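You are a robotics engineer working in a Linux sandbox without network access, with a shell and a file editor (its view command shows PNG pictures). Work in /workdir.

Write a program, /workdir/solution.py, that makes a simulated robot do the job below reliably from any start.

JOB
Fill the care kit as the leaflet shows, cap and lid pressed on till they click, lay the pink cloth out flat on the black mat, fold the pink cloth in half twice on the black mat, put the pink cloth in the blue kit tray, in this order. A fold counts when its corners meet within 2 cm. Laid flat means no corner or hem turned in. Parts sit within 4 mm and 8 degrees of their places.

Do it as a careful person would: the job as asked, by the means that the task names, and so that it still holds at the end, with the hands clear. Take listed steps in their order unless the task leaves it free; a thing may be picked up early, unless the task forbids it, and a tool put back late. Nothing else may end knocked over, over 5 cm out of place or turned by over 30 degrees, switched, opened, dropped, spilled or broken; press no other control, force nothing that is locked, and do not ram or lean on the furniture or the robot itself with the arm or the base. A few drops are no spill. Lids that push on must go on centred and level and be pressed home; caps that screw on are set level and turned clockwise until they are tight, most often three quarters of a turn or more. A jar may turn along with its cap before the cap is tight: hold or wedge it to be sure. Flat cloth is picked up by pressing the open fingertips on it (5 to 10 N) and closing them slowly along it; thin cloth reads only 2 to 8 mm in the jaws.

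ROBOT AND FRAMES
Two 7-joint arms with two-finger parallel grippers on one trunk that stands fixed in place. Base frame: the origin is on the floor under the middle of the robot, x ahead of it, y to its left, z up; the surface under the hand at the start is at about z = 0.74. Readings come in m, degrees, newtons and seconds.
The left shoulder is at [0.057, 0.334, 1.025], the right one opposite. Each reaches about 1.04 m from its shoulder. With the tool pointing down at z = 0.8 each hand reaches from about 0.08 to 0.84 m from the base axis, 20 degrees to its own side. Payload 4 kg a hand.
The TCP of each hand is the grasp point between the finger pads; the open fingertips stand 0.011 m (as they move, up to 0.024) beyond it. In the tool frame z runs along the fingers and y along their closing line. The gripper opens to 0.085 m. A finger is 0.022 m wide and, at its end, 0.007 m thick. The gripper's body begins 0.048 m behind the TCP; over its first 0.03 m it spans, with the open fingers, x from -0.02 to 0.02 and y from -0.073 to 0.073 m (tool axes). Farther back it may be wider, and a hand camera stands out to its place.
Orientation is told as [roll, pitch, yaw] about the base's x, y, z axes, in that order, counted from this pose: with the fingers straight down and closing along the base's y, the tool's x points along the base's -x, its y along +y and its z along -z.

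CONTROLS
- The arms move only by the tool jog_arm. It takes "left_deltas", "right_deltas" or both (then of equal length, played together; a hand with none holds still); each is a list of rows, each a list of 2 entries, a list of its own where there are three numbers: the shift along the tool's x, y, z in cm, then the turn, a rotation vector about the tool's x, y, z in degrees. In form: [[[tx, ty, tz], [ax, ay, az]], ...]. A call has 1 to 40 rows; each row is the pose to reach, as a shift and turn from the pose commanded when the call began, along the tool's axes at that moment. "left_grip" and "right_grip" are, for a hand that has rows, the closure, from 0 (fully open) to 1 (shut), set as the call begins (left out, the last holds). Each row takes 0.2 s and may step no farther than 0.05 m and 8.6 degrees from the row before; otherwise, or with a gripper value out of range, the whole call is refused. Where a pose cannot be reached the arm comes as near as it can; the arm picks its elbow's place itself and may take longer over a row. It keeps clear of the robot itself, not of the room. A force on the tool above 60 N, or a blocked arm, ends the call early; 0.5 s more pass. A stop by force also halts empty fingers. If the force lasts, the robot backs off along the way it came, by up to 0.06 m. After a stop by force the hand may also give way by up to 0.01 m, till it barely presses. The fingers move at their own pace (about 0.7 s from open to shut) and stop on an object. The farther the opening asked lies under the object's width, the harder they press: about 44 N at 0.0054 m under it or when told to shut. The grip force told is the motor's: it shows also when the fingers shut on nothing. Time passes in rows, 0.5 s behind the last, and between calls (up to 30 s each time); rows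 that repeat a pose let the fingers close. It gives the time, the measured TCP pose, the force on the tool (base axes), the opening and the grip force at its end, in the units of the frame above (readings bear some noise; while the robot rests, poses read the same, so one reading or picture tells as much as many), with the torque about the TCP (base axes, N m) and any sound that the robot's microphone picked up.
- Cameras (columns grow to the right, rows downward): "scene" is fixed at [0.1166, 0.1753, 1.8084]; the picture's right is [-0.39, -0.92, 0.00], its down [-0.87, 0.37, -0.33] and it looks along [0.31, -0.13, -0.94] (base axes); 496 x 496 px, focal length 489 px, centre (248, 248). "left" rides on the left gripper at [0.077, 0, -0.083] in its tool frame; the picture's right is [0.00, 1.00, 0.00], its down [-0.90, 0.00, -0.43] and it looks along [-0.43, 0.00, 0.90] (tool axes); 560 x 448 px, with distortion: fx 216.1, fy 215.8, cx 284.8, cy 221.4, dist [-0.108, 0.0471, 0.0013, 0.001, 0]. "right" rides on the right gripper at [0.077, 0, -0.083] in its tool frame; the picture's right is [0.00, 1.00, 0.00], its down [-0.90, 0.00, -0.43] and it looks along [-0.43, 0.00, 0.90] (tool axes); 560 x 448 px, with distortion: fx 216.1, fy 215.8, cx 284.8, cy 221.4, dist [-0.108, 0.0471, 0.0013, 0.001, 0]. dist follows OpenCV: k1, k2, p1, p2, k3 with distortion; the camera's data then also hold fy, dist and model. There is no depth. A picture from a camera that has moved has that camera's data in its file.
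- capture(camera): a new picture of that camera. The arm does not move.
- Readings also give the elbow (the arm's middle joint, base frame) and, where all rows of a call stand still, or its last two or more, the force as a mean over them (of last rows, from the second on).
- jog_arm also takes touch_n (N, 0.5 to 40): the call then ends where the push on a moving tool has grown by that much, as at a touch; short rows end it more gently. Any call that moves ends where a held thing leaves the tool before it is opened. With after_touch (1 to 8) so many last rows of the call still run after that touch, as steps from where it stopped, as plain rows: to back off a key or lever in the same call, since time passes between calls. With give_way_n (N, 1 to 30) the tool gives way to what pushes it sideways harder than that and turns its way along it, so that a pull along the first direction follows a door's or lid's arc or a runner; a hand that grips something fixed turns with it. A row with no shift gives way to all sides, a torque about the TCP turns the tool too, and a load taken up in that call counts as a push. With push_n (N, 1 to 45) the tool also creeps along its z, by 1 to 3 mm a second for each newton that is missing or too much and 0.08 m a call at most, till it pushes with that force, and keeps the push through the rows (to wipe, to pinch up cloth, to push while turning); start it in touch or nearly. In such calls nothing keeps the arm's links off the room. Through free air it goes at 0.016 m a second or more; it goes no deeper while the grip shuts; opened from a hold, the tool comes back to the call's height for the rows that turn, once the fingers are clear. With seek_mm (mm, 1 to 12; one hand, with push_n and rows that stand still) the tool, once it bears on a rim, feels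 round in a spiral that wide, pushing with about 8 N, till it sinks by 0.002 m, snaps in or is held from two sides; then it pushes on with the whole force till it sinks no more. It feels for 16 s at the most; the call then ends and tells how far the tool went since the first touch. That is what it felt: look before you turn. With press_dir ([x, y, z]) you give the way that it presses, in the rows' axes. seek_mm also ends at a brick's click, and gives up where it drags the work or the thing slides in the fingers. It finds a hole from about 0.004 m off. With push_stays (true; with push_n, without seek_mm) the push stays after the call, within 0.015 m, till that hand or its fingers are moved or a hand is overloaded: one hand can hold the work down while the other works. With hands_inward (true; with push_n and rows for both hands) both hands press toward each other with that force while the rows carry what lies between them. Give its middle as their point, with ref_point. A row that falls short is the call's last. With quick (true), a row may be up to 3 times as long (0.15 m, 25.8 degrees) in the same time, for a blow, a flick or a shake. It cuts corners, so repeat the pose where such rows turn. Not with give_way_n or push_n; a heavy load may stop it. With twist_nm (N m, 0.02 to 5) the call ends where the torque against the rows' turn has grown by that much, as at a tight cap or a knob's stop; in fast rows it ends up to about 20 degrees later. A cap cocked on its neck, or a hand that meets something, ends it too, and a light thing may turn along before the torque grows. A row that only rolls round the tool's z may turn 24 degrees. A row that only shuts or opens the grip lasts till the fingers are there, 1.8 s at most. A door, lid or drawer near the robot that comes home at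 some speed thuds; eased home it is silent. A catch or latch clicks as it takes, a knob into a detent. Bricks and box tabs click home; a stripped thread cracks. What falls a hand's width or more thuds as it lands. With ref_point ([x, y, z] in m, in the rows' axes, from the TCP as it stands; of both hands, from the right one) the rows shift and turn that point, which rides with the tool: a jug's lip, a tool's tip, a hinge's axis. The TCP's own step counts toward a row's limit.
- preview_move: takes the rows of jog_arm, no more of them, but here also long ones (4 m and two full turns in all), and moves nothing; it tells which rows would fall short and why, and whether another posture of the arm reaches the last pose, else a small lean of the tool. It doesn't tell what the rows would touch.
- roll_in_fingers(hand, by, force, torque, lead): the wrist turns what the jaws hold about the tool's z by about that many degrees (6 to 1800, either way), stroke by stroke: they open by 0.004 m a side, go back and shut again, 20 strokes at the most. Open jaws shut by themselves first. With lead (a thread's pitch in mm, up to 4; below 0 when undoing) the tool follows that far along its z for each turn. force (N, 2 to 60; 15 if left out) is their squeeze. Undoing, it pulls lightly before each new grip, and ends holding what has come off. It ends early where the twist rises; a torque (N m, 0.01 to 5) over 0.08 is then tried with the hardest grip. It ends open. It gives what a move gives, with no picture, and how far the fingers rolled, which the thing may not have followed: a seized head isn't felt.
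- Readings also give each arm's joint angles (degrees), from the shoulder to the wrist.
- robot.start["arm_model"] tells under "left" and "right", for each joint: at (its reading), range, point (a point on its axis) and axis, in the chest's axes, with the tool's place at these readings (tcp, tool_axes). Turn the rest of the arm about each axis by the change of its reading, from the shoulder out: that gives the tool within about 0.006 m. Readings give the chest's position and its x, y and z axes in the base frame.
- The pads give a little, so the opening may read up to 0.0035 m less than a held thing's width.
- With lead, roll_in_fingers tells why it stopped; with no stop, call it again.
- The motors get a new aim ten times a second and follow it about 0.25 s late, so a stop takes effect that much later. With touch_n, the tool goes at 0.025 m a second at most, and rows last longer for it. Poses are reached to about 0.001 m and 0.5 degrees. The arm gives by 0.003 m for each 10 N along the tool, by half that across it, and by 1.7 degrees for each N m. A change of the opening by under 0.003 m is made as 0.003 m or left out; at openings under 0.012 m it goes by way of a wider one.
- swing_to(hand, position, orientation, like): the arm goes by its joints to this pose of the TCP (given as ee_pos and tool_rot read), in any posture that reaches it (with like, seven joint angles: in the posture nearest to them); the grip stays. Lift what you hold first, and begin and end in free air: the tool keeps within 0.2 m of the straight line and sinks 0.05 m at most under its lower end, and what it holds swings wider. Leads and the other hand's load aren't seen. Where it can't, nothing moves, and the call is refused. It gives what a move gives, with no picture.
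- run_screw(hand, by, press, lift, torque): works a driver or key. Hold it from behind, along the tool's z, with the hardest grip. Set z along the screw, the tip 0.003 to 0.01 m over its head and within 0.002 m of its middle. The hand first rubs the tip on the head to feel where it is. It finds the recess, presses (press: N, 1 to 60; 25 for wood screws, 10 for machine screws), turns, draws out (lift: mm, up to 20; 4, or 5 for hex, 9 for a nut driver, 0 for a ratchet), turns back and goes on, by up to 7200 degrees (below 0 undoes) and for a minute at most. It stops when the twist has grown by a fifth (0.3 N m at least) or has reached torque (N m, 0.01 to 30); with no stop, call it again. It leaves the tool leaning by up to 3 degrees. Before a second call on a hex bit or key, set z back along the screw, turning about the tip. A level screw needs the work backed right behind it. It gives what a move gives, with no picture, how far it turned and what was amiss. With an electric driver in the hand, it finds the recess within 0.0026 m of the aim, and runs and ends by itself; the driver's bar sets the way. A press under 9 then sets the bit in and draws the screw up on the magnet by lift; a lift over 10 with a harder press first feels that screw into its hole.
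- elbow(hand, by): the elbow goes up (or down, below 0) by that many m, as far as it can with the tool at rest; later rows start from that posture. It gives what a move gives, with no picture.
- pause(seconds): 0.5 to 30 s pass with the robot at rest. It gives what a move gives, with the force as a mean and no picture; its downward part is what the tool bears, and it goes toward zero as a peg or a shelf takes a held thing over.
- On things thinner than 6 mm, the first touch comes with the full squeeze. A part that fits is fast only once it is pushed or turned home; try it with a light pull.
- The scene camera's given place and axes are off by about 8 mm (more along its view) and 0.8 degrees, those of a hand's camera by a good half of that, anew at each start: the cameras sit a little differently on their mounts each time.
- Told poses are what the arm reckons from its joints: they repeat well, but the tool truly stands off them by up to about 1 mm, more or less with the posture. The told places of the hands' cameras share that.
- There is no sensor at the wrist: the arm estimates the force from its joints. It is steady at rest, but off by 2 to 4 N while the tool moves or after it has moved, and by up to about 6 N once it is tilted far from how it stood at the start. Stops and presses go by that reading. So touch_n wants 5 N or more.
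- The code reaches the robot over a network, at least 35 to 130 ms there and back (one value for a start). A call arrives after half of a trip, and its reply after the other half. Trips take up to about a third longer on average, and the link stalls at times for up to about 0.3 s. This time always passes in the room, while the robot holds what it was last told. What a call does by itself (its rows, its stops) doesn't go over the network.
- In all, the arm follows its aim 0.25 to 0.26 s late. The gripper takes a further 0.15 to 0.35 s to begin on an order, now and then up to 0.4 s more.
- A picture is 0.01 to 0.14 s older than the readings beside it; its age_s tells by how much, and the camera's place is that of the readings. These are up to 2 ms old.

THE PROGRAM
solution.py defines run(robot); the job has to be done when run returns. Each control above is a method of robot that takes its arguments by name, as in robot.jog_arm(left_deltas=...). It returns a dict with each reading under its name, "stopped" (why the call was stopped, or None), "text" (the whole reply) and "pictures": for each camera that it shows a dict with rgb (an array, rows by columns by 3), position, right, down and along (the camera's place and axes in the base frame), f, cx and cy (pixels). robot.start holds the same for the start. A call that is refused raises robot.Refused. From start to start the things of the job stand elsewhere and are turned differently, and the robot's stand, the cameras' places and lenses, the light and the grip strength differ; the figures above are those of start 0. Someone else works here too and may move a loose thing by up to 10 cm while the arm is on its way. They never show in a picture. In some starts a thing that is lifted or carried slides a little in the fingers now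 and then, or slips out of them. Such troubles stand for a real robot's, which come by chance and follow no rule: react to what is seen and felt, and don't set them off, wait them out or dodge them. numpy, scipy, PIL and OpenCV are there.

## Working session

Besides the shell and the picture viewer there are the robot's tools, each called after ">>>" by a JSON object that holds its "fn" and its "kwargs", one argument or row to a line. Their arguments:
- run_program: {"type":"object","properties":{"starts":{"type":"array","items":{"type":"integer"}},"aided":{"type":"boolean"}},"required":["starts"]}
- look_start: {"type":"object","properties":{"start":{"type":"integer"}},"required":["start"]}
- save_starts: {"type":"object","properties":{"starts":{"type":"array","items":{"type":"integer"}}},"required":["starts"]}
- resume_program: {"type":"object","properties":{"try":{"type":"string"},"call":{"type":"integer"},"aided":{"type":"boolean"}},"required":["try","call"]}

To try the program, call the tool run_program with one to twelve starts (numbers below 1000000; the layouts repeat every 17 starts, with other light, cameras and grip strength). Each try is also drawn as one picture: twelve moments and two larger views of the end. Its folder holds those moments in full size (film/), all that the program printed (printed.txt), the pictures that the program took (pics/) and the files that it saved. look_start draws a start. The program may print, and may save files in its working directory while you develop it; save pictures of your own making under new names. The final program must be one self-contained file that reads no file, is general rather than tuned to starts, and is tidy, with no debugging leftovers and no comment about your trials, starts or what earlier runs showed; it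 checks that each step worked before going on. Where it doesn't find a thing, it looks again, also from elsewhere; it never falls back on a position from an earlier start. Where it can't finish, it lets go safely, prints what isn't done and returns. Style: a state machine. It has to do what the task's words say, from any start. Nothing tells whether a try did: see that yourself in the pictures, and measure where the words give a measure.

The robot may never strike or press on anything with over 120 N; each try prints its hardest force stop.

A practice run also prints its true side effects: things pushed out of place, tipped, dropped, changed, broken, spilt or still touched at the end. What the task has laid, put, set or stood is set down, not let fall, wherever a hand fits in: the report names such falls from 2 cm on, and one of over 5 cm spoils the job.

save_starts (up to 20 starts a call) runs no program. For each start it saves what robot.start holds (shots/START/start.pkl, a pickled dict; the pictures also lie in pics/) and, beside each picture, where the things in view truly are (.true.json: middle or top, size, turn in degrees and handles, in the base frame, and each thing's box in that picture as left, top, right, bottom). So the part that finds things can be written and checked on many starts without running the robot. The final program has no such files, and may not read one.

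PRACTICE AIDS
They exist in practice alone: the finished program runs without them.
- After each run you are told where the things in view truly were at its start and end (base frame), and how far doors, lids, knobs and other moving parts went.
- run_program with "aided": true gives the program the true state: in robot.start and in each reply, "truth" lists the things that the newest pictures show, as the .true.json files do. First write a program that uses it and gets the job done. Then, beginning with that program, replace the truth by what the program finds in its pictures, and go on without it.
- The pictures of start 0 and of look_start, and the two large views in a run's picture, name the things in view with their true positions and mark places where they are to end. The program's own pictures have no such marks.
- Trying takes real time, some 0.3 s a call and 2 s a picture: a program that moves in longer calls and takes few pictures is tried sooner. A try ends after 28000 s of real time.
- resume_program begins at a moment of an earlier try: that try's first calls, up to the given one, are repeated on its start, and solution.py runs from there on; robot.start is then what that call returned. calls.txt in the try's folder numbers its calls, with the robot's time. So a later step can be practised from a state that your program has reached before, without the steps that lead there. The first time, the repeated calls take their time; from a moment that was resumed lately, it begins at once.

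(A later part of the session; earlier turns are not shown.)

>>> {"fn": "resume_program", "kwargs": {
  "try": "runs/015_start16",
  "call": 102,
  "aided": true
}}

```text
start 16: the program ran to its end; ended at 271 s after 33 calls; force stops 0; side effects: none; picture: runs/023_start16/film.png
truly, at the start (base frame, m): blue mist bottle middle [0.272, -0.573, 0.784], turned 11.0 degrees; red dust blower middle [0.515, -0.448, 0.784], turned 177.0 degrees; silver polish tin middle [0.275, -0.458, 0.755], turned -63.0 degrees; brown dropper bottle middle [0.399, -0.407, 0.774], turned 155.0 degrees; green swab tube middle [0.582, -0.399, 0.773], turned -68.0 degrees; yellow port brush middle [0.44, -0.506, 0.77], turned -65.0 degrees; orange pump cap middle [0.391, -0.458, 0.754], turned -70.0 degrees; purple tin lid middle [0.362, -0.528, 0.745], turned 7.0 degrees; pink cloth middle [0.716, 0.1, 0.761], its own corners [[0.788, 0.025, 0.748], [0.738, 0.111, 0.743], [0.696, 0.21, 0.741], [0.672, 0.021, 0.742]], 29% lying open; black mat top [0.432, 0.08, 0.74], turned -90.0 degrees; kit case top [0.472, -0.26, 0.744], turned -90.0 degrees; blue kit tray middle [0.425, -0.26, 0.752], turned -90.0 degrees; pocketed middle frame middle [0.447, -0.675, 0.756], turned -90.0 degrees; care kit leaflet middle [0.731, -0.249, 0.873], turned -84.0 degrees; wide parts rest middle [0.447, -0.725, 0.746], turned -90.0 degrees
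truly, at the end (base frame, m): blue mist bottle middle [0.272, -0.573, 0.784], turned 11.0 degrees; red dust blower middle [0.515, -0.448, 0.784], turned 177.0 degrees; silver polish tin middle [0.275, -0.458, 0.755], turned -63.0 degrees; brown dropper bottle middle [0.399, -0.407, 0.774], turned 155.0 degrees; green swab tube middle [0.582, -0.399, 0.773], turned -68.0 degrees; yellow port brush middle [0.44, -0.506, 0.77], turned -65.0 degrees; orange pump cap middle [0.391, -0.458, 0.754], turned -70.0 degrees; purple tin lid middle [0.362, -0.528, 0.745], turned 7.0 degrees; pink cloth middle [0.48, 0.076, 0.744], its own corners [[0.539, -0.046, 0.742], [0.556, -0.068, 0.749], [0.531, 0.219, 0.747], [0.535, 0.215, 0.759]], 50% lying open; black mat top [0.432, 0.08, 0.74], turned -90.0 degrees; kit case top [0.472, -0.26, 0.744], turned -90.0 degrees; blue kit tray middle [0.425, -0.26, 0.752], turned -90.0 degrees; care kit leaflet middle [0.731, -0.249, 0.873], turned -84.0 degrees; pocketed middle frame middle [0.447, -0.675, 0.756], turned -90.0 degrees
```

>>> {"fn": "resume_program", "kwargs": {
  "try": "runs/015_start16",
  "call": 102,
  "aided": true
}}

```text
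start 16: the program ran to its end; ended at 252 s after 18 calls; force stops 0; side effects: none; picture: runs/024_start16/film.png
truly, at the start (base frame, m): blue mist bottle middle [0.272, -0.573, 0.784], turned 11.0 degrees; red dust blower middle [0.515, -0.448, 0.784], turned 177.0 degrees; silver polish tin middle [0.275, -0.458, 0.755], turned -63.0 degrees; brown dropper bottle middle [0.399, -0.407, 0.774], turned 155.0 degrees; green swab tube middle [0.582, -0.399, 0.773], turned -68.0 degrees; yellow port brush middle [0.44, -0.506, 0.77], turned -65.0 degrees; orange pump cap middle [0.391, -0.458, 0.754], turned -70.0 degrees; purple tin lid middle [0.362, -0.528, 0.745], turned 7.0 degrees; pink cloth middle [0.716, 0.1, 0.761], its own corners [[0.788, 0.025, 0.748], [0.738, 0.111, 0.743], [0.696, 0.21, 0.741], [0.672, 0.021, 0.742]], 29% lying open; black mat top [0.432, 0.08, 0.74], turned -90.0 degrees; kit case top [0.472, -0.26, 0.744], turned -90.0 degrees; blue kit tray middle [0.425, -0.26, 0.752], turned -90.0 degrees; pocketed middle frame middle [0.447, -0.675, 0.756], turned -90.0 degrees; care kit leaflet middle [0.731, -0.249, 0.873], turned -84.0 degrees; wide parts rest middle [0.447, -0.725, 0.746], turned -90.0 degrees
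truly, at the end (base frame, m): blue mist bottle middle [0.272, -0.573, 0.784], turned 11.0 degrees; red dust blower middle [0.515, -0.448, 0.784], turned 177.0 degrees; silver polish tin middle [0.275, -0.458, 0.755], turned -63.0 degrees; brown dropper bottle middle [0.399, -0.407, 0.774], turned 155.0 degrees; green swab tube middle [0.582, -0.399, 0.773], turned -68.0 degrees; yellow port brush middle [0.44, -0.506, 0.77], turned -65.0 degrees; orange pump cap middle [0.391, -0.458, 0.754], turned -70.0 degrees; purple tin lid middle [0.362, -0.528, 0.745], turned 7.0 degrees; pink cloth middle [0.479, 0.079, 0.745], its own corners [[0.551, -0.053, 0.755], [0.539, -0.041, 0.742], [0.531, 0.219, 0.747], [0.535, 0.215, 0.759]], 46% lying open; black mat top [0.432, 0.08, 0.74], turned -90.0 degrees; kit case top [0.472, -0.26, 0.744], turned -90.0 degrees; blue kit tray middle [0.425, -0.26, 0.752], turned -90.0 degrees; care kit leaflet middle [0.731, -0.249, 0.873], turned -84.0 degrees; pocketed middle frame middle [0.447, -0.675, 0.756], turned -90.0 degrees
```

>>> {"fn": "resume_program", "kwargs": {
  "try": "runs/015_start16",
  "call": 102,
  "aided": true
}}

```text
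start 16: the program ran to its end; ended at 251 s after 16 calls; force stops 0; side effects: none; picture: runs/025_start16/film.png
truly, at the start (base frame, m): blue mist bottle middle [0.272, -0.573, 0.784], turned 11.0 degrees; red dust blower middle [0.515, -0.448, 0.784], turned 177.0 degrees; silver polish tin middle [0.275, -0.458, 0.755], turned -63.0 degrees; brown dropper bottle middle [0.399, -0.407, 0.774], turned 155.0 degrees; green swab tube middle [0.582, -0.399, 0.773], turned -68.0 degrees; yellow port brush middle [0.44, -0.506, 0.77], turned -65.0 degrees; orange pump cap middle [0.391, -0.458, 0.754], turned -70.0 degrees; purple tin lid middle [0.362, -0.528, 0.745], turned 7.0 degrees; pink cloth middle [0.716, 0.1, 0.761], its own corners [[0.788, 0.025, 0.748], [0.738, 0.111, 0.743], [0.696, 0.21, 0.741], [0.672, 0.021, 0.742]], 29% lying open; black mat top [0.432, 0.08, 0.74], turned -90.0 degrees; kit case top [0.472, -0.26, 0.744], turned -90.0 degrees; blue kit tray middle [0.425, -0.26, 0.752], turned -90.0 degrees; pocketed middle frame middle [0.447, -0.675, 0.756], turned -90.0 degrees; care kit leaflet middle [0.731, -0.249, 0.873], turned -84.0 degrees; wide parts rest middle [0.447, -0.725, 0.746], turned -90.0 degrees
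truly, at the end (base frame, m): blue mist bottle middle [0.272, -0.573, 0.784], turned 11.0 degrees; red dust blower middle [0.515, -0.448, 0.784], turned 177.0 degrees; silver polish tin middle [0.275, -0.458, 0.755], turned -63.0 degrees; brown dropper bottle middle [0.399, -0.407, 0.774], turned 155.0 degrees; green swab tube middle [0.582, -0.399, 0.773], turned -68.0 degrees; yellow port brush middle [0.44, -0.506, 0.77], turned -65.0 degrees; orange pump cap middle [0.391, -0.458, 0.754], turned -70.0 degrees; purple tin lid middle [0.362, -0.528, 0.745], turned 7.0 degrees; pink cloth middle [0.486, 0.06, 0.745], its own corners [[0.555, -0.057, 0.741], [0.554, -0.057, 0.741], [0.539, 0.202, 0.746], [0.551, 0.192, 0.759]], 45% lying open; black mat top [0.432, 0.08, 0.74], turned -90.0 degrees; kit case top [0.472, -0.26, 0.744], turned -90.0 degrees; care kit leaflet middle [0.731, -0.249, 0.873], turned -84.0 degrees; blue kit tray middle [0.425, -0.26, 0.752], turned -90.0 degrees; pocketed middle frame middle [0.447, -0.675, 0.756], turned -90.0 degrees
```

>>> {"fn": "resume_program", "kwargs": {
  "try": "runs/015_start16",
  "call": 102,
  "aided": true
}}

```text
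start 16: the program ran to its end; ended at 250 s after 16 calls; force stops 0; side effects: none; picture: runs/026_start16/film.png
truly, at the start (base frame, m): blue mist bottle middle [0.272, -0.573, 0.784], turned 11.0 degrees; red dust blower middle [0.515, -0.448, 0.784], turned 177.0 degrees; silver polish tin middle [0.275, -0.458, 0.755], turned -63.0 degrees; brown dropper bottle middle [0.399, -0.407, 0.774], turned 155.0 degrees; green swab tube middle [0.582, -0.399, 0.773], turned -68.0 degrees; yellow port brush middle [0.44, -0.506, 0.77], turned -65.0 degrees; orange pump cap middle [0.391, -0.458, 0.754], turned -70.0 degrees; purple tin lid middle [0.362, -0.528, 0.745], turned 7.0 degrees; pink cloth middle [0.716, 0.1, 0.761], its own corners [[0.788, 0.025, 0.748], [0.738, 0.111, 0.743], [0.696, 0.21, 0.741], [0.672, 0.021, 0.742]], 29% lying open; black mat top [0.432, 0.08, 0.74], turned -90.0 degrees; kit case top [0.472, -0.26, 0.744], turned -90.0 degrees; blue kit tray middle [0.425, -0.26, 0.752], turned -90.0 degrees; pocketed middle frame middle [0.447, -0.675, 0.756], turned -90.0 degrees; care kit leaflet middle [0.731, -0.249, 0.873], turned -84.0 degrees; wide parts rest middle [0.447, -0.725, 0.746], turned -90.0 degrees
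truly, at the end (base frame, m): blue mist bottle middle [0.272, -0.573, 0.784], turned 11.0 degrees; red dust blower middle [0.515, -0.448, 0.784], turned 177.0 degrees; silver polish tin middle [0.275, -0.458, 0.755], turned -63.0 degrees; brown dropper bottle middle [0.399, -0.407, 0.774], turned 155.0 degrees; green swab tube middle [0.582, -0.399, 0.773], turned -68.0 degrees; yellow port brush middle [0.44, -0.506, 0.77], turned -65.0 degrees; orange pump cap middle [0.391, -0.458, 0.754], turned -70.0 degrees; purple tin lid middle [0.362, -0.528, 0.745], turned 7.0 degrees; pink cloth middle [0.48, 0.073, 0.743], its own corners [[0.559, -0.048, 0.744], [0.559, -0.071, 0.748], [0.531, 0.219, 0.747], [0.536, 0.215, 0.759]], 51% lying open; black mat top [0.432, 0.08, 0.74], turned -90.0 degrees; kit case top [0.472, -0.26, 0.744], turned -90.0 degrees; care kit leaflet middle [0.731, -0.249, 0.873], turned -84.0 degrees; blue kit tray middle [0.425, -0.26, 0.752], turned -90.0 degrees; pocketed middle frame middle [0.447, -0.675, 0.756], turned -90.0 degrees
```

```bash
cd /workdir; grep -hE "TEST|!!" runs/02[3456]*/log.txt | tr -s ' '; python3 dev/mm.py '02[3456]' '-1:' 4 0.8 '(60,0,500,340)'
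```

```text
TEST R strip=14 w=0.04 e=-0.004 {'steps': 8} -> w=0.0 gf=25.3 bottom=[-14. -49. -41.] top=[-20. -33. -41.] a 0.016 [(0, 3), (3, 2), (5, 0), (3, 3), (3, 2), (3, 1), (4, 2)]
TEST R strip=13 w=0.07 e=0.008 {'steps': 10} -> w=0.0021 gf=31.8 bottom=[-48. -93. -39.] top=[-37. -2. 34.] a 0.05 [(1, 9), (1, 10), (1, 10), (1, 10), (0, 9), (0, 9), (0, 9), (1, 8), (1, 8)]
TEST R strip=14 w=0.07 e=-0.004 {'steps': 10} -> w=0.0024 gf=31.7 bottom=[-37. 1. 19.] top=[-44. -8. 22.] a 0.05 [(0, 5), (3, 6), (4, 5), (7, 11), (11, 12), (16, 12), (19, 11), (34, 8), (46, 14)]
TEST R strip=14 w=0.06 e=0.008 {'steps': 8, 'shift': 0} -> w=0.0032 gf=5.5 bottom=[-16. -14. -12.] top=[-10. -1. 11.] a 0.016 [(4, 2), (7, 2), (11, 1), (12, 1), (13, 1), (14, 1), (18, 1)]
TEST R strip=14 w=0.04 e=0.008 {'steps': 8, 'push': 3, 'shift': 0.5} -> w=0.0024 gf=6.1 bottom=[-16. -62. -41.] top=[-19. -1. -1.] a 0.016 [(1, 3), (1, 3), (1, 3), (0, 3), (1, 10), (1, 10), (0, 3)]
```

```bash
cd /workdir; ls; ls dev; cat dev/lib1.py
```

```text
dev
pics
runs
shots
solution.py
start0
v
base3.py
base5.py
base8.py
counter
exp1.py
exp2.py
exp3.py
exp4.py
exp5.py
exp6.py
exp7.py
exp8.py
lib0.py
lib1.py
look1.py
mm.py
mo.py
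mont.py
vis1.py
import math, pickle, time, os
import numpy as np
import cv2
from scipy.spatial.transform import Rotation as Rot

_log = open('log.txt', 'a', buffering=1) if not os.environ.get('OFFLINE') else None
say = print
def print(*a):
    say(*a, file=_log)
DOWN = np.diag([-1.0, 1.0, -1.0])
TZ = 0.74
HANDS = ('left', 'right')
def rot(roll=0, pitch=0, yaw=0):
    return Rot.from_euler('xyz', [roll, pitch, yaw], degrees=True).as_matrix() @ DOWN
def unit(v): v = np.asarray(v, float); return v / np.linalg.norm(v)
def ang(v): return math.degrees(math.atan2(v[1], v[0]))
def dirv(a): return np.array([math.cos(math.radians(a)), math.sin(math.radians(a)), 0.0])
def wrap(a): return (a + 180) % 360 - 180
def clo(w): return float(np.clip(1 - w / 0.085, 0, 1))
def P3(xy, z): return np.array([xy[0], xy[1], z], float)

def rodr(a, t):
    K = np.array([[0, -a[2], a[1]], [a[2], 0, -a[0]], [-a[1], a[0], 0]])
    return np.eye(3) + math.sin(t) * K + (1 - math.cos(t)) * K @ K

class Chain:
    def __init__(s, m, chest):
        s.at = np.radians(m['at']); s.lim = np.radians(m['range'])
        s.pt = np.array(m['point']) + chest; s.ax = np.array([unit(a) for a in m['axis']])
        s.tcp = np.array(m['tcp']) + chest; s.R = np.array(m['tool_axes']).T
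        s.shoulder = np.array([s.pt[0][0], s.pt[0][1], s.pt[1][2]])
    def fk(s, q):
        R = np.eye(3); t = np.zeros(3); pts = []; axs = []
        for i in range(7):
            pts.append(R @ s.pt[i] + t); axs.append(R @ s.ax[i])
            Q = rodr(s.ax[i], q[i] - s.at[i])
            t = t + R @ (s.pt[i] - Q @ s.pt[i]); R = R @ Q
        return R @ s.tcp + t, R @ s.R, np.array(pts), np.array(axs)
    def ik(s, p, R, q, pull=0.0, n=40):
        q = np.array(q, float)
        for _ in range(n):
            a, A, pts, axs = s.fk(q)
            e = np.r_[p - a, 0.3 * Rot.from_matrix(R @ A.T).as_rotvec()]
            J = np.vstack([np.cross(axs, a - pts).T, 0.3 * axs.T])
            Ji = J.T @ np.linalg.inv(J @ J.T + 1e-4 * np.eye(6))
            d = Ji @ e
            if pull:
                g = np.zeros(7); g[2] = -q[2] * pull
                d += g - Ji @ (J @ g)
            d *= min(1, 0.35 / (np.abs(d).max() + 1e-9))
            q = np.clip(q + d, s.lim[:, 0] + 0.03, s.lim[:, 1] - 0.03)
            if np.abs(d).max() < 1e-3: break
        a, A, _, _ = s.fk(q)
        return q, np.linalg.norm(np.r_[p - a, 0.3 * Rot.from_matrix(R @ A.T).as_rotvec()])
    def seed(s, p, yaw):
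        az = ang(p - s.shoulder)
        up1 = np.sign(s.ax[0][2]); up7 = np.sign(s.ax[6][2])
        return np.radians([up1 * az, 25, 0, 90, 0, 65, up7 * wrap(yaw - az - 180)])

class Pose:
    """tip position + heading (unwrapped), pitch, roll"""
    def __init__(s, p, yaw=180.0, pitch=0.0, roll=0.0):
        s.p = np.array(p, float); s.a = np.array([roll, pitch, yaw], float)
    @property
    def R(s): return rot(*s.a)
    def mix(s, o, t):
        a = s.a + (o.a - s.a) * t
        return Pose(s.p + (o.p - s.p) * t, a[2], a[1], a[0])
    def at(s, p): return Pose(p, s.a[2], s.a[1], s.a[0])
    def by(s, d): return s.at(s.p + np.asarray(d, float))

def tip_pose(tip, yaw, pitch=0, roll=0, beyond=0.024):
    return Pose(np.asarray(tip, float) - rot(roll, pitch, yaw)[:, 2] * beyond, yaw, pitch, roll)

class Bot:
    def __init__(s, robot):
        s.r = robot; s.last = robot.start; s.n = 0; s.t0 = time.time()
        am = robot.start.get('arm_model') or pickle.load(open('/workdir/shots/0/start.pkl', 'rb'))['arm_model']
        s.chain = {h: Chain(am[h], np.array(robot.start['chest position'])) for h in HANDS}
        s.cmd = {}
        for h in HANDS:
            s.cmd[h] = s.meas(h, 180 + s.az(h, np.array(s.last[h + '_ee_pos'])))
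    def az(s, h, p): return ang(np.asarray(p)[:2] - s.chain[h].shoulder[:2])
    def head(s, h, p, yaw):
        m = 180 + s.az(h, p)
        return m + wrap(yaw - m)
    def meas(s, h, near=None):
        r = s.last[h + '_tool_rot']
        near = s.cmd[h].a[2] if near is None else near
        return Pose(s.last[h + '_ee_pos'], near + wrap(r[2] - near), r[1], r[0])
    def rows(s, h, poses):
        p0, R0 = s.cmd[h].p, s.cmd[h].R
        return [[(R0.T @ (q.p - p0) * 100).tolist(), Rot.from_matrix(R0.T @ q.R).as_rotvec(degrees=True).tolist()] for q in poses]
    def play(s, paths, grips=None, **kw):
        n = len(next(iter(paths.values())))
        for i in range(0, n, 40):
            a = {h + '_deltas': s.rows(h, P[i:i + 40]) for h, P in paths.items()}
            if grips and i == 0:
                a.update({h + '_grip': g for h, g in grips.items()})
            s.last = s.r.jog_arm(**a, **kw)
            for h, P in paths.items():
                s.cmd[h] = P[i:i + 40][-1]
                m = s.meas(h)
                if s.last['stopped'] or np.linalg.norm(m.p - s.cmd[h].p) > 0.006 or 'push_n' in kw or 'out of reach' in s.last['text']:
                    s.cmd[h] = m
            if 'out of reach' in s.last['text']: print('   !!', s.notes())
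            if s.last['stopped']: break
        return s.last
    def notes(s):
        return ' '.join(l for l in s.last['text'].split('\n') if not l.startswith(('left_', 'right_', 'time_s', 'chest', 'left joints', 'right joints')))
    def path(s, ways, step=0.045, turn=8.0):
        cur = {h: s.cmd[h] for h in ways}; out = {h: [] for h in ways}
        ways = {h: w if isinstance(w, list) else [w] for h, w in ways.items()}
        for k in range(len(next(iter(ways.values())))):
            n = 1
            for h in ways:
                b = ways[h][k]
                n = max(n, math.ceil(np.linalg.norm(b.p - cur[h].p) / step - 1e-6), math.ceil(np.linalg.norm(b.a - cur[h].a) / turn - 1e-6))
            for h in ways:
                out[h] += [cur[h].mix(ways[h][k], j / n) for j in range(1, n + 1)]; cur[h] = ways[h][k]
        return out
    def go(s, step=0.045, turn=8.0, grips=None, opts={}, **ways):
        return s.play(s.path(ways, step, turn), grips, **opts)
    def move(s, h, w, step=0.045, grip=None, **kw):
        return s.play(s.path({h: w}, step), None if grip is None else {h: grip}, **kw)
    def swing(s, h, q):
        c = s.chain[h]
        j, e = c.ik(q.p, q.R, c.seed(q.p, q.a[2]), pull=0.3)
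        s.last = s.r.swing_to(hand=h, position=q.p.tolist(), orientation=[q.a[0], q.a[1], wrap(q.a[2])], like=np.degrees(j).tolist())
        s.cmd[h] = q
        print('  swing', h, np.degrees(j).round(), round(e, 4), s.brief(h))
    def cap(s, cam, name=None):
        r = s.r.capture(camera=cam)
        p = r['pictures'][cam]
        s.n += 1
        if 'truth' in r: s.last = dict(s.last, truth=r['truth'])
        pickle.dump((p, r.get('truth')), open(f'cap_{s.n:03d}_{name or cam}.pkl', 'wb'))
        return p
    def brief(s, h):
        r = s.last
        return f"t={r['time_s']} wall={time.time()-s.t0:.0f} p={r[h+'_ee_pos']} rot={r[h+'_tool_rot']} F={r[h+'_force']} w={r[h+'_gripper_width']} gf={r[h+'_gripper_force']} q={np.round(r[h+'_joint angles'])} " + s.notes()[:90]
    def truth(s, name):
        for x in s.last['truth']:
            if x['name'] == name: return x
    def cloth(s, tag=''):
        t = s.truth('pink cloth')
        if t is None:
            s.cap('scene'); t = s.truth('pink cloth')
        print('  CLOTH', tag, t['own_corners'], 'top', t['top_z'], 'open', t['lies_open'], 't', s.last['time_s'])
        return np.array(t['own_corners'])
    def lean(s, h, tip, yaw, least=0, up=0.06):
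        """smallest pitch that reaches tip"""
        sg = 1 if abs(wrap(yaw - s.az(h, tip))) > 90 else -1
        for t in range(least, 66, 3):
            ok = True
            for dz in (0, up):
                w = tip + [0, 0, dz] - rot(0, sg * t, yaw)[:, 2] * 0.334
                ok &= np.linalg.norm(w - s.chain[h].shoulder) < 0.715
            if ok: break
        return sg * t
    def pinch(s, h, xy, yaw, pitch, w=0.04, push=7, high=0.07):
        tip = P3(xy, TZ)
        low = 0.011 * abs(math.sin(math.radians(pitch)))
        q = tip_pose(tip + [0, 0, low], yaw, pitch)
        s.move(h, [q.by([0, 0, high]), q.by([0, 0, 0.008])], grip=clo(w))
        s.move(h, q.by([0, 0, -0.015]), step=0.004, touch_n=5); print('  touch', s.brief(h))
        d = (q.R.T @ [0, 0, -1.0]).tolist()
        s.play({h: [s.cmd[h]] * 3}, push_n=push, press_dir=d); print('  push', s.brief(h))
        s.play({h: [s.cmd[h]] * 6}, {h: 1.0}, push_n=push, press_dir=d); print('  shut', s.brief(h))
        s.move(h, s.cmd[h].by([0, 0, 0.01]))
    def view(s, h, xy, height=0.42, yaw=180, pitch=8):
        R = rot(0, pitch, yaw)
        return Pose(P3(xy, TZ + height) - R @ [0.077, 0, -0.083], yaw, pitch)
```

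```bash
cd /workdir; cat dev/vis1.py dev/look1.py dev/base5.py dev/base8.py dev/exp8.py
```

```text
class Shot:
    def __init__(s, p):
        s.rgb = p['rgb']; s.o = np.array(p['position'], float)
        A = np.array([p['right'], p['down'], p['along']], float).T
        u, _, vt = np.linalg.svd(A); s.A = u @ vt
        s.fx = p['f']; s.fy = p.get('fy', p['f']); s.c = np.array([p['cx'], p['cy']])
        s.k = np.array(p.get('dist', np.zeros(5)), float)
    def project(s, P):
        X = (np.asarray(P, float) - s.o) @ s.A
        z = np.maximum(X[..., 2], 1e-3); x = X[..., 0] / z; y = X[..., 1] / z
        r2 = np.minimum(x * x + y * y, 6.0); k = s.k
        g = 1 + r2 * (k[0] + r2 * (k[1] + r2 * k[4]))
        return np.stack([s.fx * (x * g + 2 * k[2] * x * y + k[3] * (r2 + 2 * x * x)) + s.c[0],
                         s.fy * (y * g + k[2] * (r2 + 2 * y * y) + 2 * k[3] * x * y) + s.c[1]], -1) - 0.5
    def ortho(s, centre, half, z=TZ, res=0.001, img=None):
        n = int(round(half / res)); a = (n - np.arange(2 * n + 1)) * res
        G = np.stack(np.broadcast_arrays(centre[0] + a[:, None], centre[1] + a[None, :], z), -1)
        uv = s.project(G).astype(np.float32)
        return cv2.remap(s.rgb if img is None else img, uv[..., 0], uv[..., 1], cv2.INTER_CUBIC)

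def pinkness(rgb):
    f = cv2.GaussianBlur(rgb.astype(np.float32), (0, 0), 1.0)
    return (0.65 * f[..., 0] + 0.35 * f[..., 2] - f[..., 1]) , f

def cloth_outline(shot, centre, half=0.3):
    im = shot.ortho(centre, half)
    p, f = pinkness(im)
    core = (p > 12) & (p > 0.12 * f[..., 0]) & (f[..., 2] > 0.85 * f[..., 1]) & (f[..., 0] > f[..., 2]) & (f[..., 1] > 0.35 * f[..., 0])
    core |= (f[..., 0] > 240) & (f[..., 2] > f[..., 1] + 2) & (p > 4)
    core = cv2.morphologyEx(core.astype(np.uint8), cv2.MORPH_OPEN, np.ones((3, 3), np.uint8))
    n, lab, st, _ = cv2.connectedComponentsWithStats(core)
    if n < 2: return None, im
    m = (lab == 1 + np.argmax(st[1:, 4])).astype(np.uint8)
    red = f[..., 0]
    inner = cv2.erode(m, np.ones((7, 7), np.uint8)).astype(np.float32); outer = 1 - cv2.dilate(m, np.ones((7, 7), np.uint8)).astype(np.float32)
    bl = lambda a: cv2.GaussianBlur(a, (0, 0), 4)
    hi = bl(red * inner) / (bl(inner) + 1e-9); lo = bl(red * outer) / (bl(outer) + 1e-9)
    band = (inner + outer) == 0
    m = ((inner > 0) | (band & np.where(hi > lo + 25, red > (hi + lo) / 2, m > 0))).astype(np.uint8)
    c = max(cv2.findContours(m, cv2.RETR_EXTERNAL, cv2.CHAIN_APPROX_NONE)[0], key=cv2.contourArea)[:, 0].astype(float)
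    P = np.stack([centre[0] + half - c[:, 1] * 0.001, centre[1] + half - c[:, 0] * 0.001], 1)
    from scipy.ndimage import gaussian_filter1d
    P = gaussian_filter1d(P, 1.0, axis=0, mode='wrap')
    if cv2.contourArea(P.astype(np.float32), True) < 0: P = P[::-1]
    d = np.r_[0, np.cumsum(np.linalg.norm(np.diff(np.vstack([P, P[:1]]), axis=0), axis=1))]
    t = np.arange(0, d[-1], 0.001); Q = np.vstack([P, P[:1]])
    return np.stack([np.interp(t, d, Q[:, 0]), np.interp(t, d, Q[:, 1])], 1), im

def fit_line(P):
    m = P.mean(0); u = np.linalg.svd(P - m, full_matrices=False)[2][0]
    if u @ (P[-1] - P[0]) < 0: u = -u
    return m, u, np.abs((P - m) @ [-u[1], u[0]]).max()

def vertices(P):
    n = len(P); out = []
    a = np.roll(P, 14, 0) - P; b = np.roll(P, -14, 0) - P
    turn = 180 - np.degrees(np.arctan2(b[:, 0] * a[:, 1] - b[:, 1] * a[:, 0], (a * b).sum(1))) % 360
    for i in range(n):
        if turn[i] < 35 or turn[i] < turn[(i + np.arange(-12, 13)) % n].max(): continue
        L = [fit_line(P[(i + sg * np.arange(5, 28)) % n]) for sg in (1, -1)]
        (m1, u1, e1), (m2, u2, e2) = L
        an = math.degrees(math.atan2(u1[0] * u2[1] - u1[1] * u2[0], u1 @ u2)) % 360
        X = m1 + u1 * np.linalg.lstsq(np.array([u1, -u2]).T, m2 - m1, rcond=None)[0][0]
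        blunt = np.linalg.norm(P[(i + np.arange(-6, 7)) % n] - X, axis=1).min()
        runs = []
        for sg, (m, u, e) in zip((1, -1), L):
            k = 28
            while k < min(300, n // 2) and fit_line(P[(i + sg * np.arange(5, k + 6)) % n])[2] < 0.0015 + 0.00001 * k: k += 6
            runs.append(k * 0.001)
        out.append(dict(i=i, p=X if blunt < 0.006 else P[i], u=(u1, u2), angle=an, blunt=blunt, bend=max(e1, e2), runs=runs))
    return out

def corner_cost(v):
    return abs(v['angle'] - 90) / 10 + max(0, v['blunt'] - 0.0015) / 0.001 + max(0, v['bend'] - 0.0006) / 0.0007 + max(0, 0.06 - min(v['runs'])) / 0.04

def draw(im, centre, half, P, V, C=None, picks=()):
    im = np.ascontiguousarray(im[:, :, ::-1])
    px = lambda p: (int(round((centre[1] + half - p[1]) * 1000)), int(round((centre[0] + half - p[0]) * 1000)))
    for v in V:
        good = corner_cost(v) < 2
        cv2.circle(im, px(v['p']), 5, (0, 255, 0) if good else (0, 160, 255), 1, cv2.LINE_AA)
        cv2.putText(im, f"{v['angle']:.0f}/{corner_cost(v):.1f}", np.add(px(v['p']), (7, -5)).tolist(), 0, 0.42, (0, 255, 0) if good else (0, 160, 255), 1, cv2.LINE_AA)
    if C is not None:
        for k, c in enumerate(C):
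            cv2.drawMarker(im, px(c), (255, 255, 0), cv2.MARKER_TILTED_CROSS, 7)
            cv2.putText(im, f"c{k}:{(c[2]-TZ)*1000:.0f}", np.add(px(c), (5, 14)).tolist(), 0, 0.42, (255, 255, 0), 1, cv2.LINE_AA)
    for p in picks: cv2.circle(im, px(p), 4, (0, 0, 255), -1)
    return im

def look(b, centre, tag, height=0.42, pitch=8, back=0.0, half=0.27):
    b.move('left', b.view('left', np.array(centre[:2]) - [back, 0], height, 180, pitch), grip=0)
    sh = Shot(b.cap('left', tag)); C = b.cloth(tag)
    P, im = cloth_outline(sh, centre, half); V = vertices(P)
    cv2.imwrite(f'dbg_{b.n:03d}_{tag}.png', draw(im, centre, half, P, V, C))
    print('  area', cv2.contourArea(P.astype(np.float32)))
    return P, V, C


SIDE = 0.30
def tipof(q): return q.p + q.R[:, 2] * 0.024
def wrist_ok(b, h, q, lo=0.28, hi=0.712):
    return lo < np.linalg.norm(q.p - q.R[:, 2] * 0.31 - b.chain[h].shoulder) < hi
LEANS = sorted(((p, r) for p in range(-60, 61, 3) for r in range(-60, 61, 3)), key=lambda a: math.hypot(*a))
def reach(b, h, tip, yaw, pitch=0, roll=0):
    for p, r in LEANS:
        q = tip_pose(tip, yaw, pitch + p, roll + r)
        if wrist_ok(b, h, q): return q
    return tip_pose(tip, yaw, pitch, roll)

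def plan_pinch(b, h, xy, along, turn=0, slack=25):
    """-> cost, yaw, pitch; turn: what the hand has to turn by afterwards"""
    az = b.az(h, xy); best = None
    for side in (0, 180):
        y0 = az + 180 + wrap(along + side - az - 180)
        for dy in range(-slack, slack + 1, 5):
            off = max(abs(y0 + dy - az - 180), abs(y0 + dy + turn - az - 180))
            if off > 140: continue
            for p in range(-24, 46, 3):
                c = abs(dy) / 8 + (abs(p) / 25) ** 2 + off / 100
                if best and c >= best[0]: continue
                if all(wrist_ok(b, h, tip_pose(P3(xy, TZ + dz), y0 + dy, p)) for dz in (0, 0.05)): best = (c, y0 + dy, p)
    return best

def pinch(b, h, xy, yaw, pitch, w=0.04, push=7):
    q = tip_pose(P3(xy, TZ + 0.011 * abs(math.sin(math.radians(pitch)))), yaw, pitch)
    b.move(h, [reach(b, h, P3(xy, TZ + 0.16), yaw, pitch), q.by([0, 0, 0.05]), q.by([0, 0, 0.006])], grip=clo(w))
    b.move(h, q.by([0, 0, -0.012]), step=0.004, touch_n=5)
    d = (q.R.T @ [0, 0, -1.0]).tolist()
    b.play({h: [b.cmd[h]] * 2}, push_n=push, press_dir=d)
    b.play({h: [b.cmd[h]] * 6}, {h: 1.0}, push_n=push, press_dir=d); print('  shut', h, b.brief(h))
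    b.move(h, q.by([0, 0, 0.015]), grip=1.0, step=0.01); print('  lift', h, b.brief(h))
    C = b.cloth('lift'); t = tipof(b.meas(h)); k = np.argmin(np.linalg.norm(C - t, axis=1))
    print('  HELD', h, k, np.round(((C[k] - t) @ rot(0, 0, yaw)) * [1, 1, -1] * 1000), b.last[h + '_gripper_width'], b.last[h + '_gripper_force'])
    return b.last[h + '_gripper_width'] > 0.0002

PARK = Pose([0.4, -0.4, 1.05], 200, 20)
def unpinch(b, hands, w=0.05):
    Q = {h: b.cmd[h] for h in hands}
    b.play({h: [Q[h]] * 4 for h in hands}, {h: clo(w) for h in hands})
    b.go(**{h: [Q[h].by([0, 0, 0.04]), reach(b, h, tipof(Q[h]) + [0, 0, 0.2], Q[h].a[2], Q[h].a[1])] for h in hands})
    if 'right' in hands: b.move('right', PARK)

def ground(b, h, xy, yaw, pitch, z=0.0):
    for p in sorted(range(-45, 46, 3), key=lambda p: abs(p - pitch)):
        q = tip_pose(P3(xy, TZ + z + 0.011 * abs(math.sin(math.radians(p)))), yaw, p)
        if wrist_ok(b, h, q): return q
    return reach(b, h, P3(xy, TZ + z + 0.008), yaw, pitch)

def lay2(b, M, n, yaws):
    """n=+1: hands end at the far side"""
    L, R = b.cmd['left'], b.cmd['right']
    d = np.clip(np.linalg.norm(tipof(L) - tipof(R)), 0.2, 0.23)
    yc = -0.02
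    def pair(x, z, d):
        f = (lambda h, s: reach(b, h, P3(M + [x, yc + s * d / 2, 0], TZ + z), yaws[h])) if z > 0.03 else (lambda h, s: ground(b, h, M + [x, yc + s * d / 2, 0], yaws[h], 0, z))
        return dict(left=f('left', 1), right=f('right', -1))
    x0, x1 = (-0.22, 0.10) if n > 0 else (0.15, -0.15)
    top = pair(x0, 0.33, d)
    b.go(left=[L.by([0, 0, 0.04]), top['left']], right=[R.by([0, 0, 0.04]), top['right']], step=0.035); b.cloth('up2')
    L = b.cmd['left']
    b.move('left', L.by([0, 0.31 - d, 0]), step=0.005, touch_n=5); print(b.brief('left'), b.notes()); print(b.brief('right')); b.cloth('taut')
    d = np.linalg.norm(tipof(b.cmd['left']) - tipof(b.cmd['right'])); print('  taut at', d)
    d -= 0.006
    b.cap('scene')
    W = [pair(x0, 0.33, d), pair(x0, 0.28, d), pair(x0 + n * 0.15, 0.14, d), pair(x1 - n * 0.03, 0.025, d), pair(x1, 0.003, d)]
    b.go(**{h: [w[h] for w in W] for h in HANDS}, step=0.025); b.cloth('down2')
    unpinch(b, HANDS)

def hold(v, j, depth, inset=0.016):
    u = v['u'][j]; n = np.array([-u[1], u[0]]) * (1 if j == 0 else -1)
    return v['p'] + u * inset + n * depth, ang(n)


def slide(b, h, a, c, force=3, yaw=180):
    qa = ground(b, h, a, yaw, 0); qc = ground(b, h, c, yaw, qa.a[1])
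    b.move(h, [reach(b, h, P3(a, TZ + 0.06), yaw), qa.by([0, 0, 0.001])], grip=1)
    b.move(h, qc.by([0, 0, 0.001]), step=0.008, push_n=force, press_dir=(qa.R.T @ [0, 0, -1.0]).tolist())
    b.move(h, reach(b, h, P3(c, TZ + 0.06), yaw))
def ext(w): return 0.0245 - 0.0135 * (w / 0.085) ** 3
def pinch(b, h, xy, yaw, pitch, w=0.06, push=7, steps=1):
    low = 0.011 * abs(math.sin(math.radians(pitch)))
    q = tip_pose(P3(xy, TZ + low), yaw, pitch)
    b.move(h, [reach(b, h, P3(xy, TZ + 0.12), yaw, pitch), q.by([0, 0, 0.03]), tip_pose(P3(xy, TZ + low + 0.001), yaw, pitch, beyond=ext(w))], grip=clo(w))
    d = (q.R.T @ [0, 0, -1.0]).tolist()
    b.play({h: [b.cmd[h]] * 3}, push_n=push, press_dir=d)
    for i in range(1, steps):
        b.play({h: [b.cmd[h]] * 1}, {h: clo(w + (0.008 - w) * i / steps)}, push_n=push, press_dir=d)
    b.play({h: [b.cmd[h]] * 5}, {h: 1.0}, push_n=push, press_dir=d)
    b.move(h, q.by([0, 0, 0.004]), grip=1.0, step=0.01)
    C = b.cloth('lift'); t = tipof(b.meas(h)); k = np.argmin(np.linalg.norm(C - t, axis=1))
    print('  HELD', h, k, np.round((C[k] - t) * 1000), b.last[h + '_gripper_width'], b.last[h + '_gripper_force'])
    return b.last[h + '_gripper_width'] > 0.0008
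def side(b, tag):
    b.move('left', [reach(b, 'left', P3([0.48, 0.28], 0.95), 110, 30), tip_pose([0.48, 0.29, 0.78], 90, 62)], grip=0)
    b.cap('left', tag)
    b.move('left', reach(b, 'left', P3([0.48, 0.28], 0.95), 110, 30))
def variant():
    f = '/workdir/dev/counter'; n = int(open(f).read()); open(f, 'w').write(str(n + 1)); return n
def gaps(C): return np.round([(C[0] - C[1]) * 1000, (C[3] - C[2]) * 1000]).tolist()

def pinch2(b, h, xy, n, w, push=7, steps=5, shift=0.5, roll=0):
    yaw = 180 + (ang(n) + 180) % 180 - 90
    q = tip_pose(P3(xy, TZ), yaw, 0, roll)
    b.move(h, [reach(b, h, P3(xy, TZ + 0.05), yaw, 0), tip_pose(P3(xy, TZ + 0.002), yaw, 0, roll, beyond=ext(w))], grip=clo(w))
    d = (q.R.T @ [0, 0, -1.0]).tolist()
    b.play({h: [b.cmd[h]] * 3}, push_n=push, press_dir=d)
    dw = (w - 0.008) / steps
    for i in range(1, steps):
        b.play({h: [b.cmd[h].at(P3(xy + n * dw * i * shift, b.cmd[h].p[2]))]}, {h: clo(w - dw * i)}, push_n=push, press_dir=d)
        C = np.array(b.truth('pink cloth')['own_corners']); b.trace.append((round((C[b.lo] - b.c0)[:2] @ n * 1000), round((C[b.lo][2] - TZ) * 1000)))
    xy = xy + n * w * shift
    b.play({h: [b.cmd[h].at(P3(xy, b.cmd[h].p[2]))] * 5}, {h: 1.0}, push_n=push, press_dir=d)
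    return tip_pose(P3(xy, TZ), yaw, 0)

def test(b, end, a, w, e, **kw):
    h = 'left'; C = b.cloth(); lo, hi, far = (1, 0, 2) if end == 'R' else (2, 3, 1)
    n = unit(C[far] - C[lo])[:2]; u = np.array([-n[1], n[0]]) * (1 if end == 'R' else -1)
    b.lo = lo; b.c0 = C[lo]; b.trace = []
    strip = (C[hi] - C[lo])[:2] @ n
    xy = C[lo][:2] + u * a + n * (e + w / 2)
    q = pinch2(b, h, xy, n, w, **kw)
    b.move(h, q.by(P3(n * 0.015, 0.05)), step=0.015, grip=1.0)
    C = b.cloth(); t = tipof(b.meas(h)); b.cap(h, 'held')
    rel = lambda p: np.round([(p - t)[:2] @ u * 1000, (p - t)[:2] @ n * 1000, (p - t)[2] * 1000])
    msg = f"TEST {end} strip={strip*1000:.0f} w={w} e={e} {kw} -> w={b.last[h+'_gripper_width']} gf={b.last[h+'_gripper_force']} bottom={rel(C[lo])} top={rel(C[hi])}"
    b.move(h, q.by([0, 0, 0.006]), step=0.015)
    b.play({h: [b.cmd[h]] * 2}, {h: clo(0.03)})
    b.move(h, b.cmd[h].by([0, 0, 0.06]))
    print(msg, 'a', a, b.trace)

VAR = [[('R', 0.016, dict(w=0.04, e=-0.004, steps=8)), ('R', 0.05, dict(w=0.07, e=0.008, steps=10))],
       [('R', 0.05, dict(w=0.07, e=-0.004, steps=10))],
       [('R', 0.016, dict(w=0.06, e=0.008, steps=8, shift=0))],
       [('R', 0.016, dict(w=0.04, e=0.008, steps=8, push=3, shift=0.5))]]
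def run(robot):
    b = Bot(robot); T = VAR[variant()]
    b.cap('scene')
    for end, a, kw in T: test(b, end, a, **kw)
```

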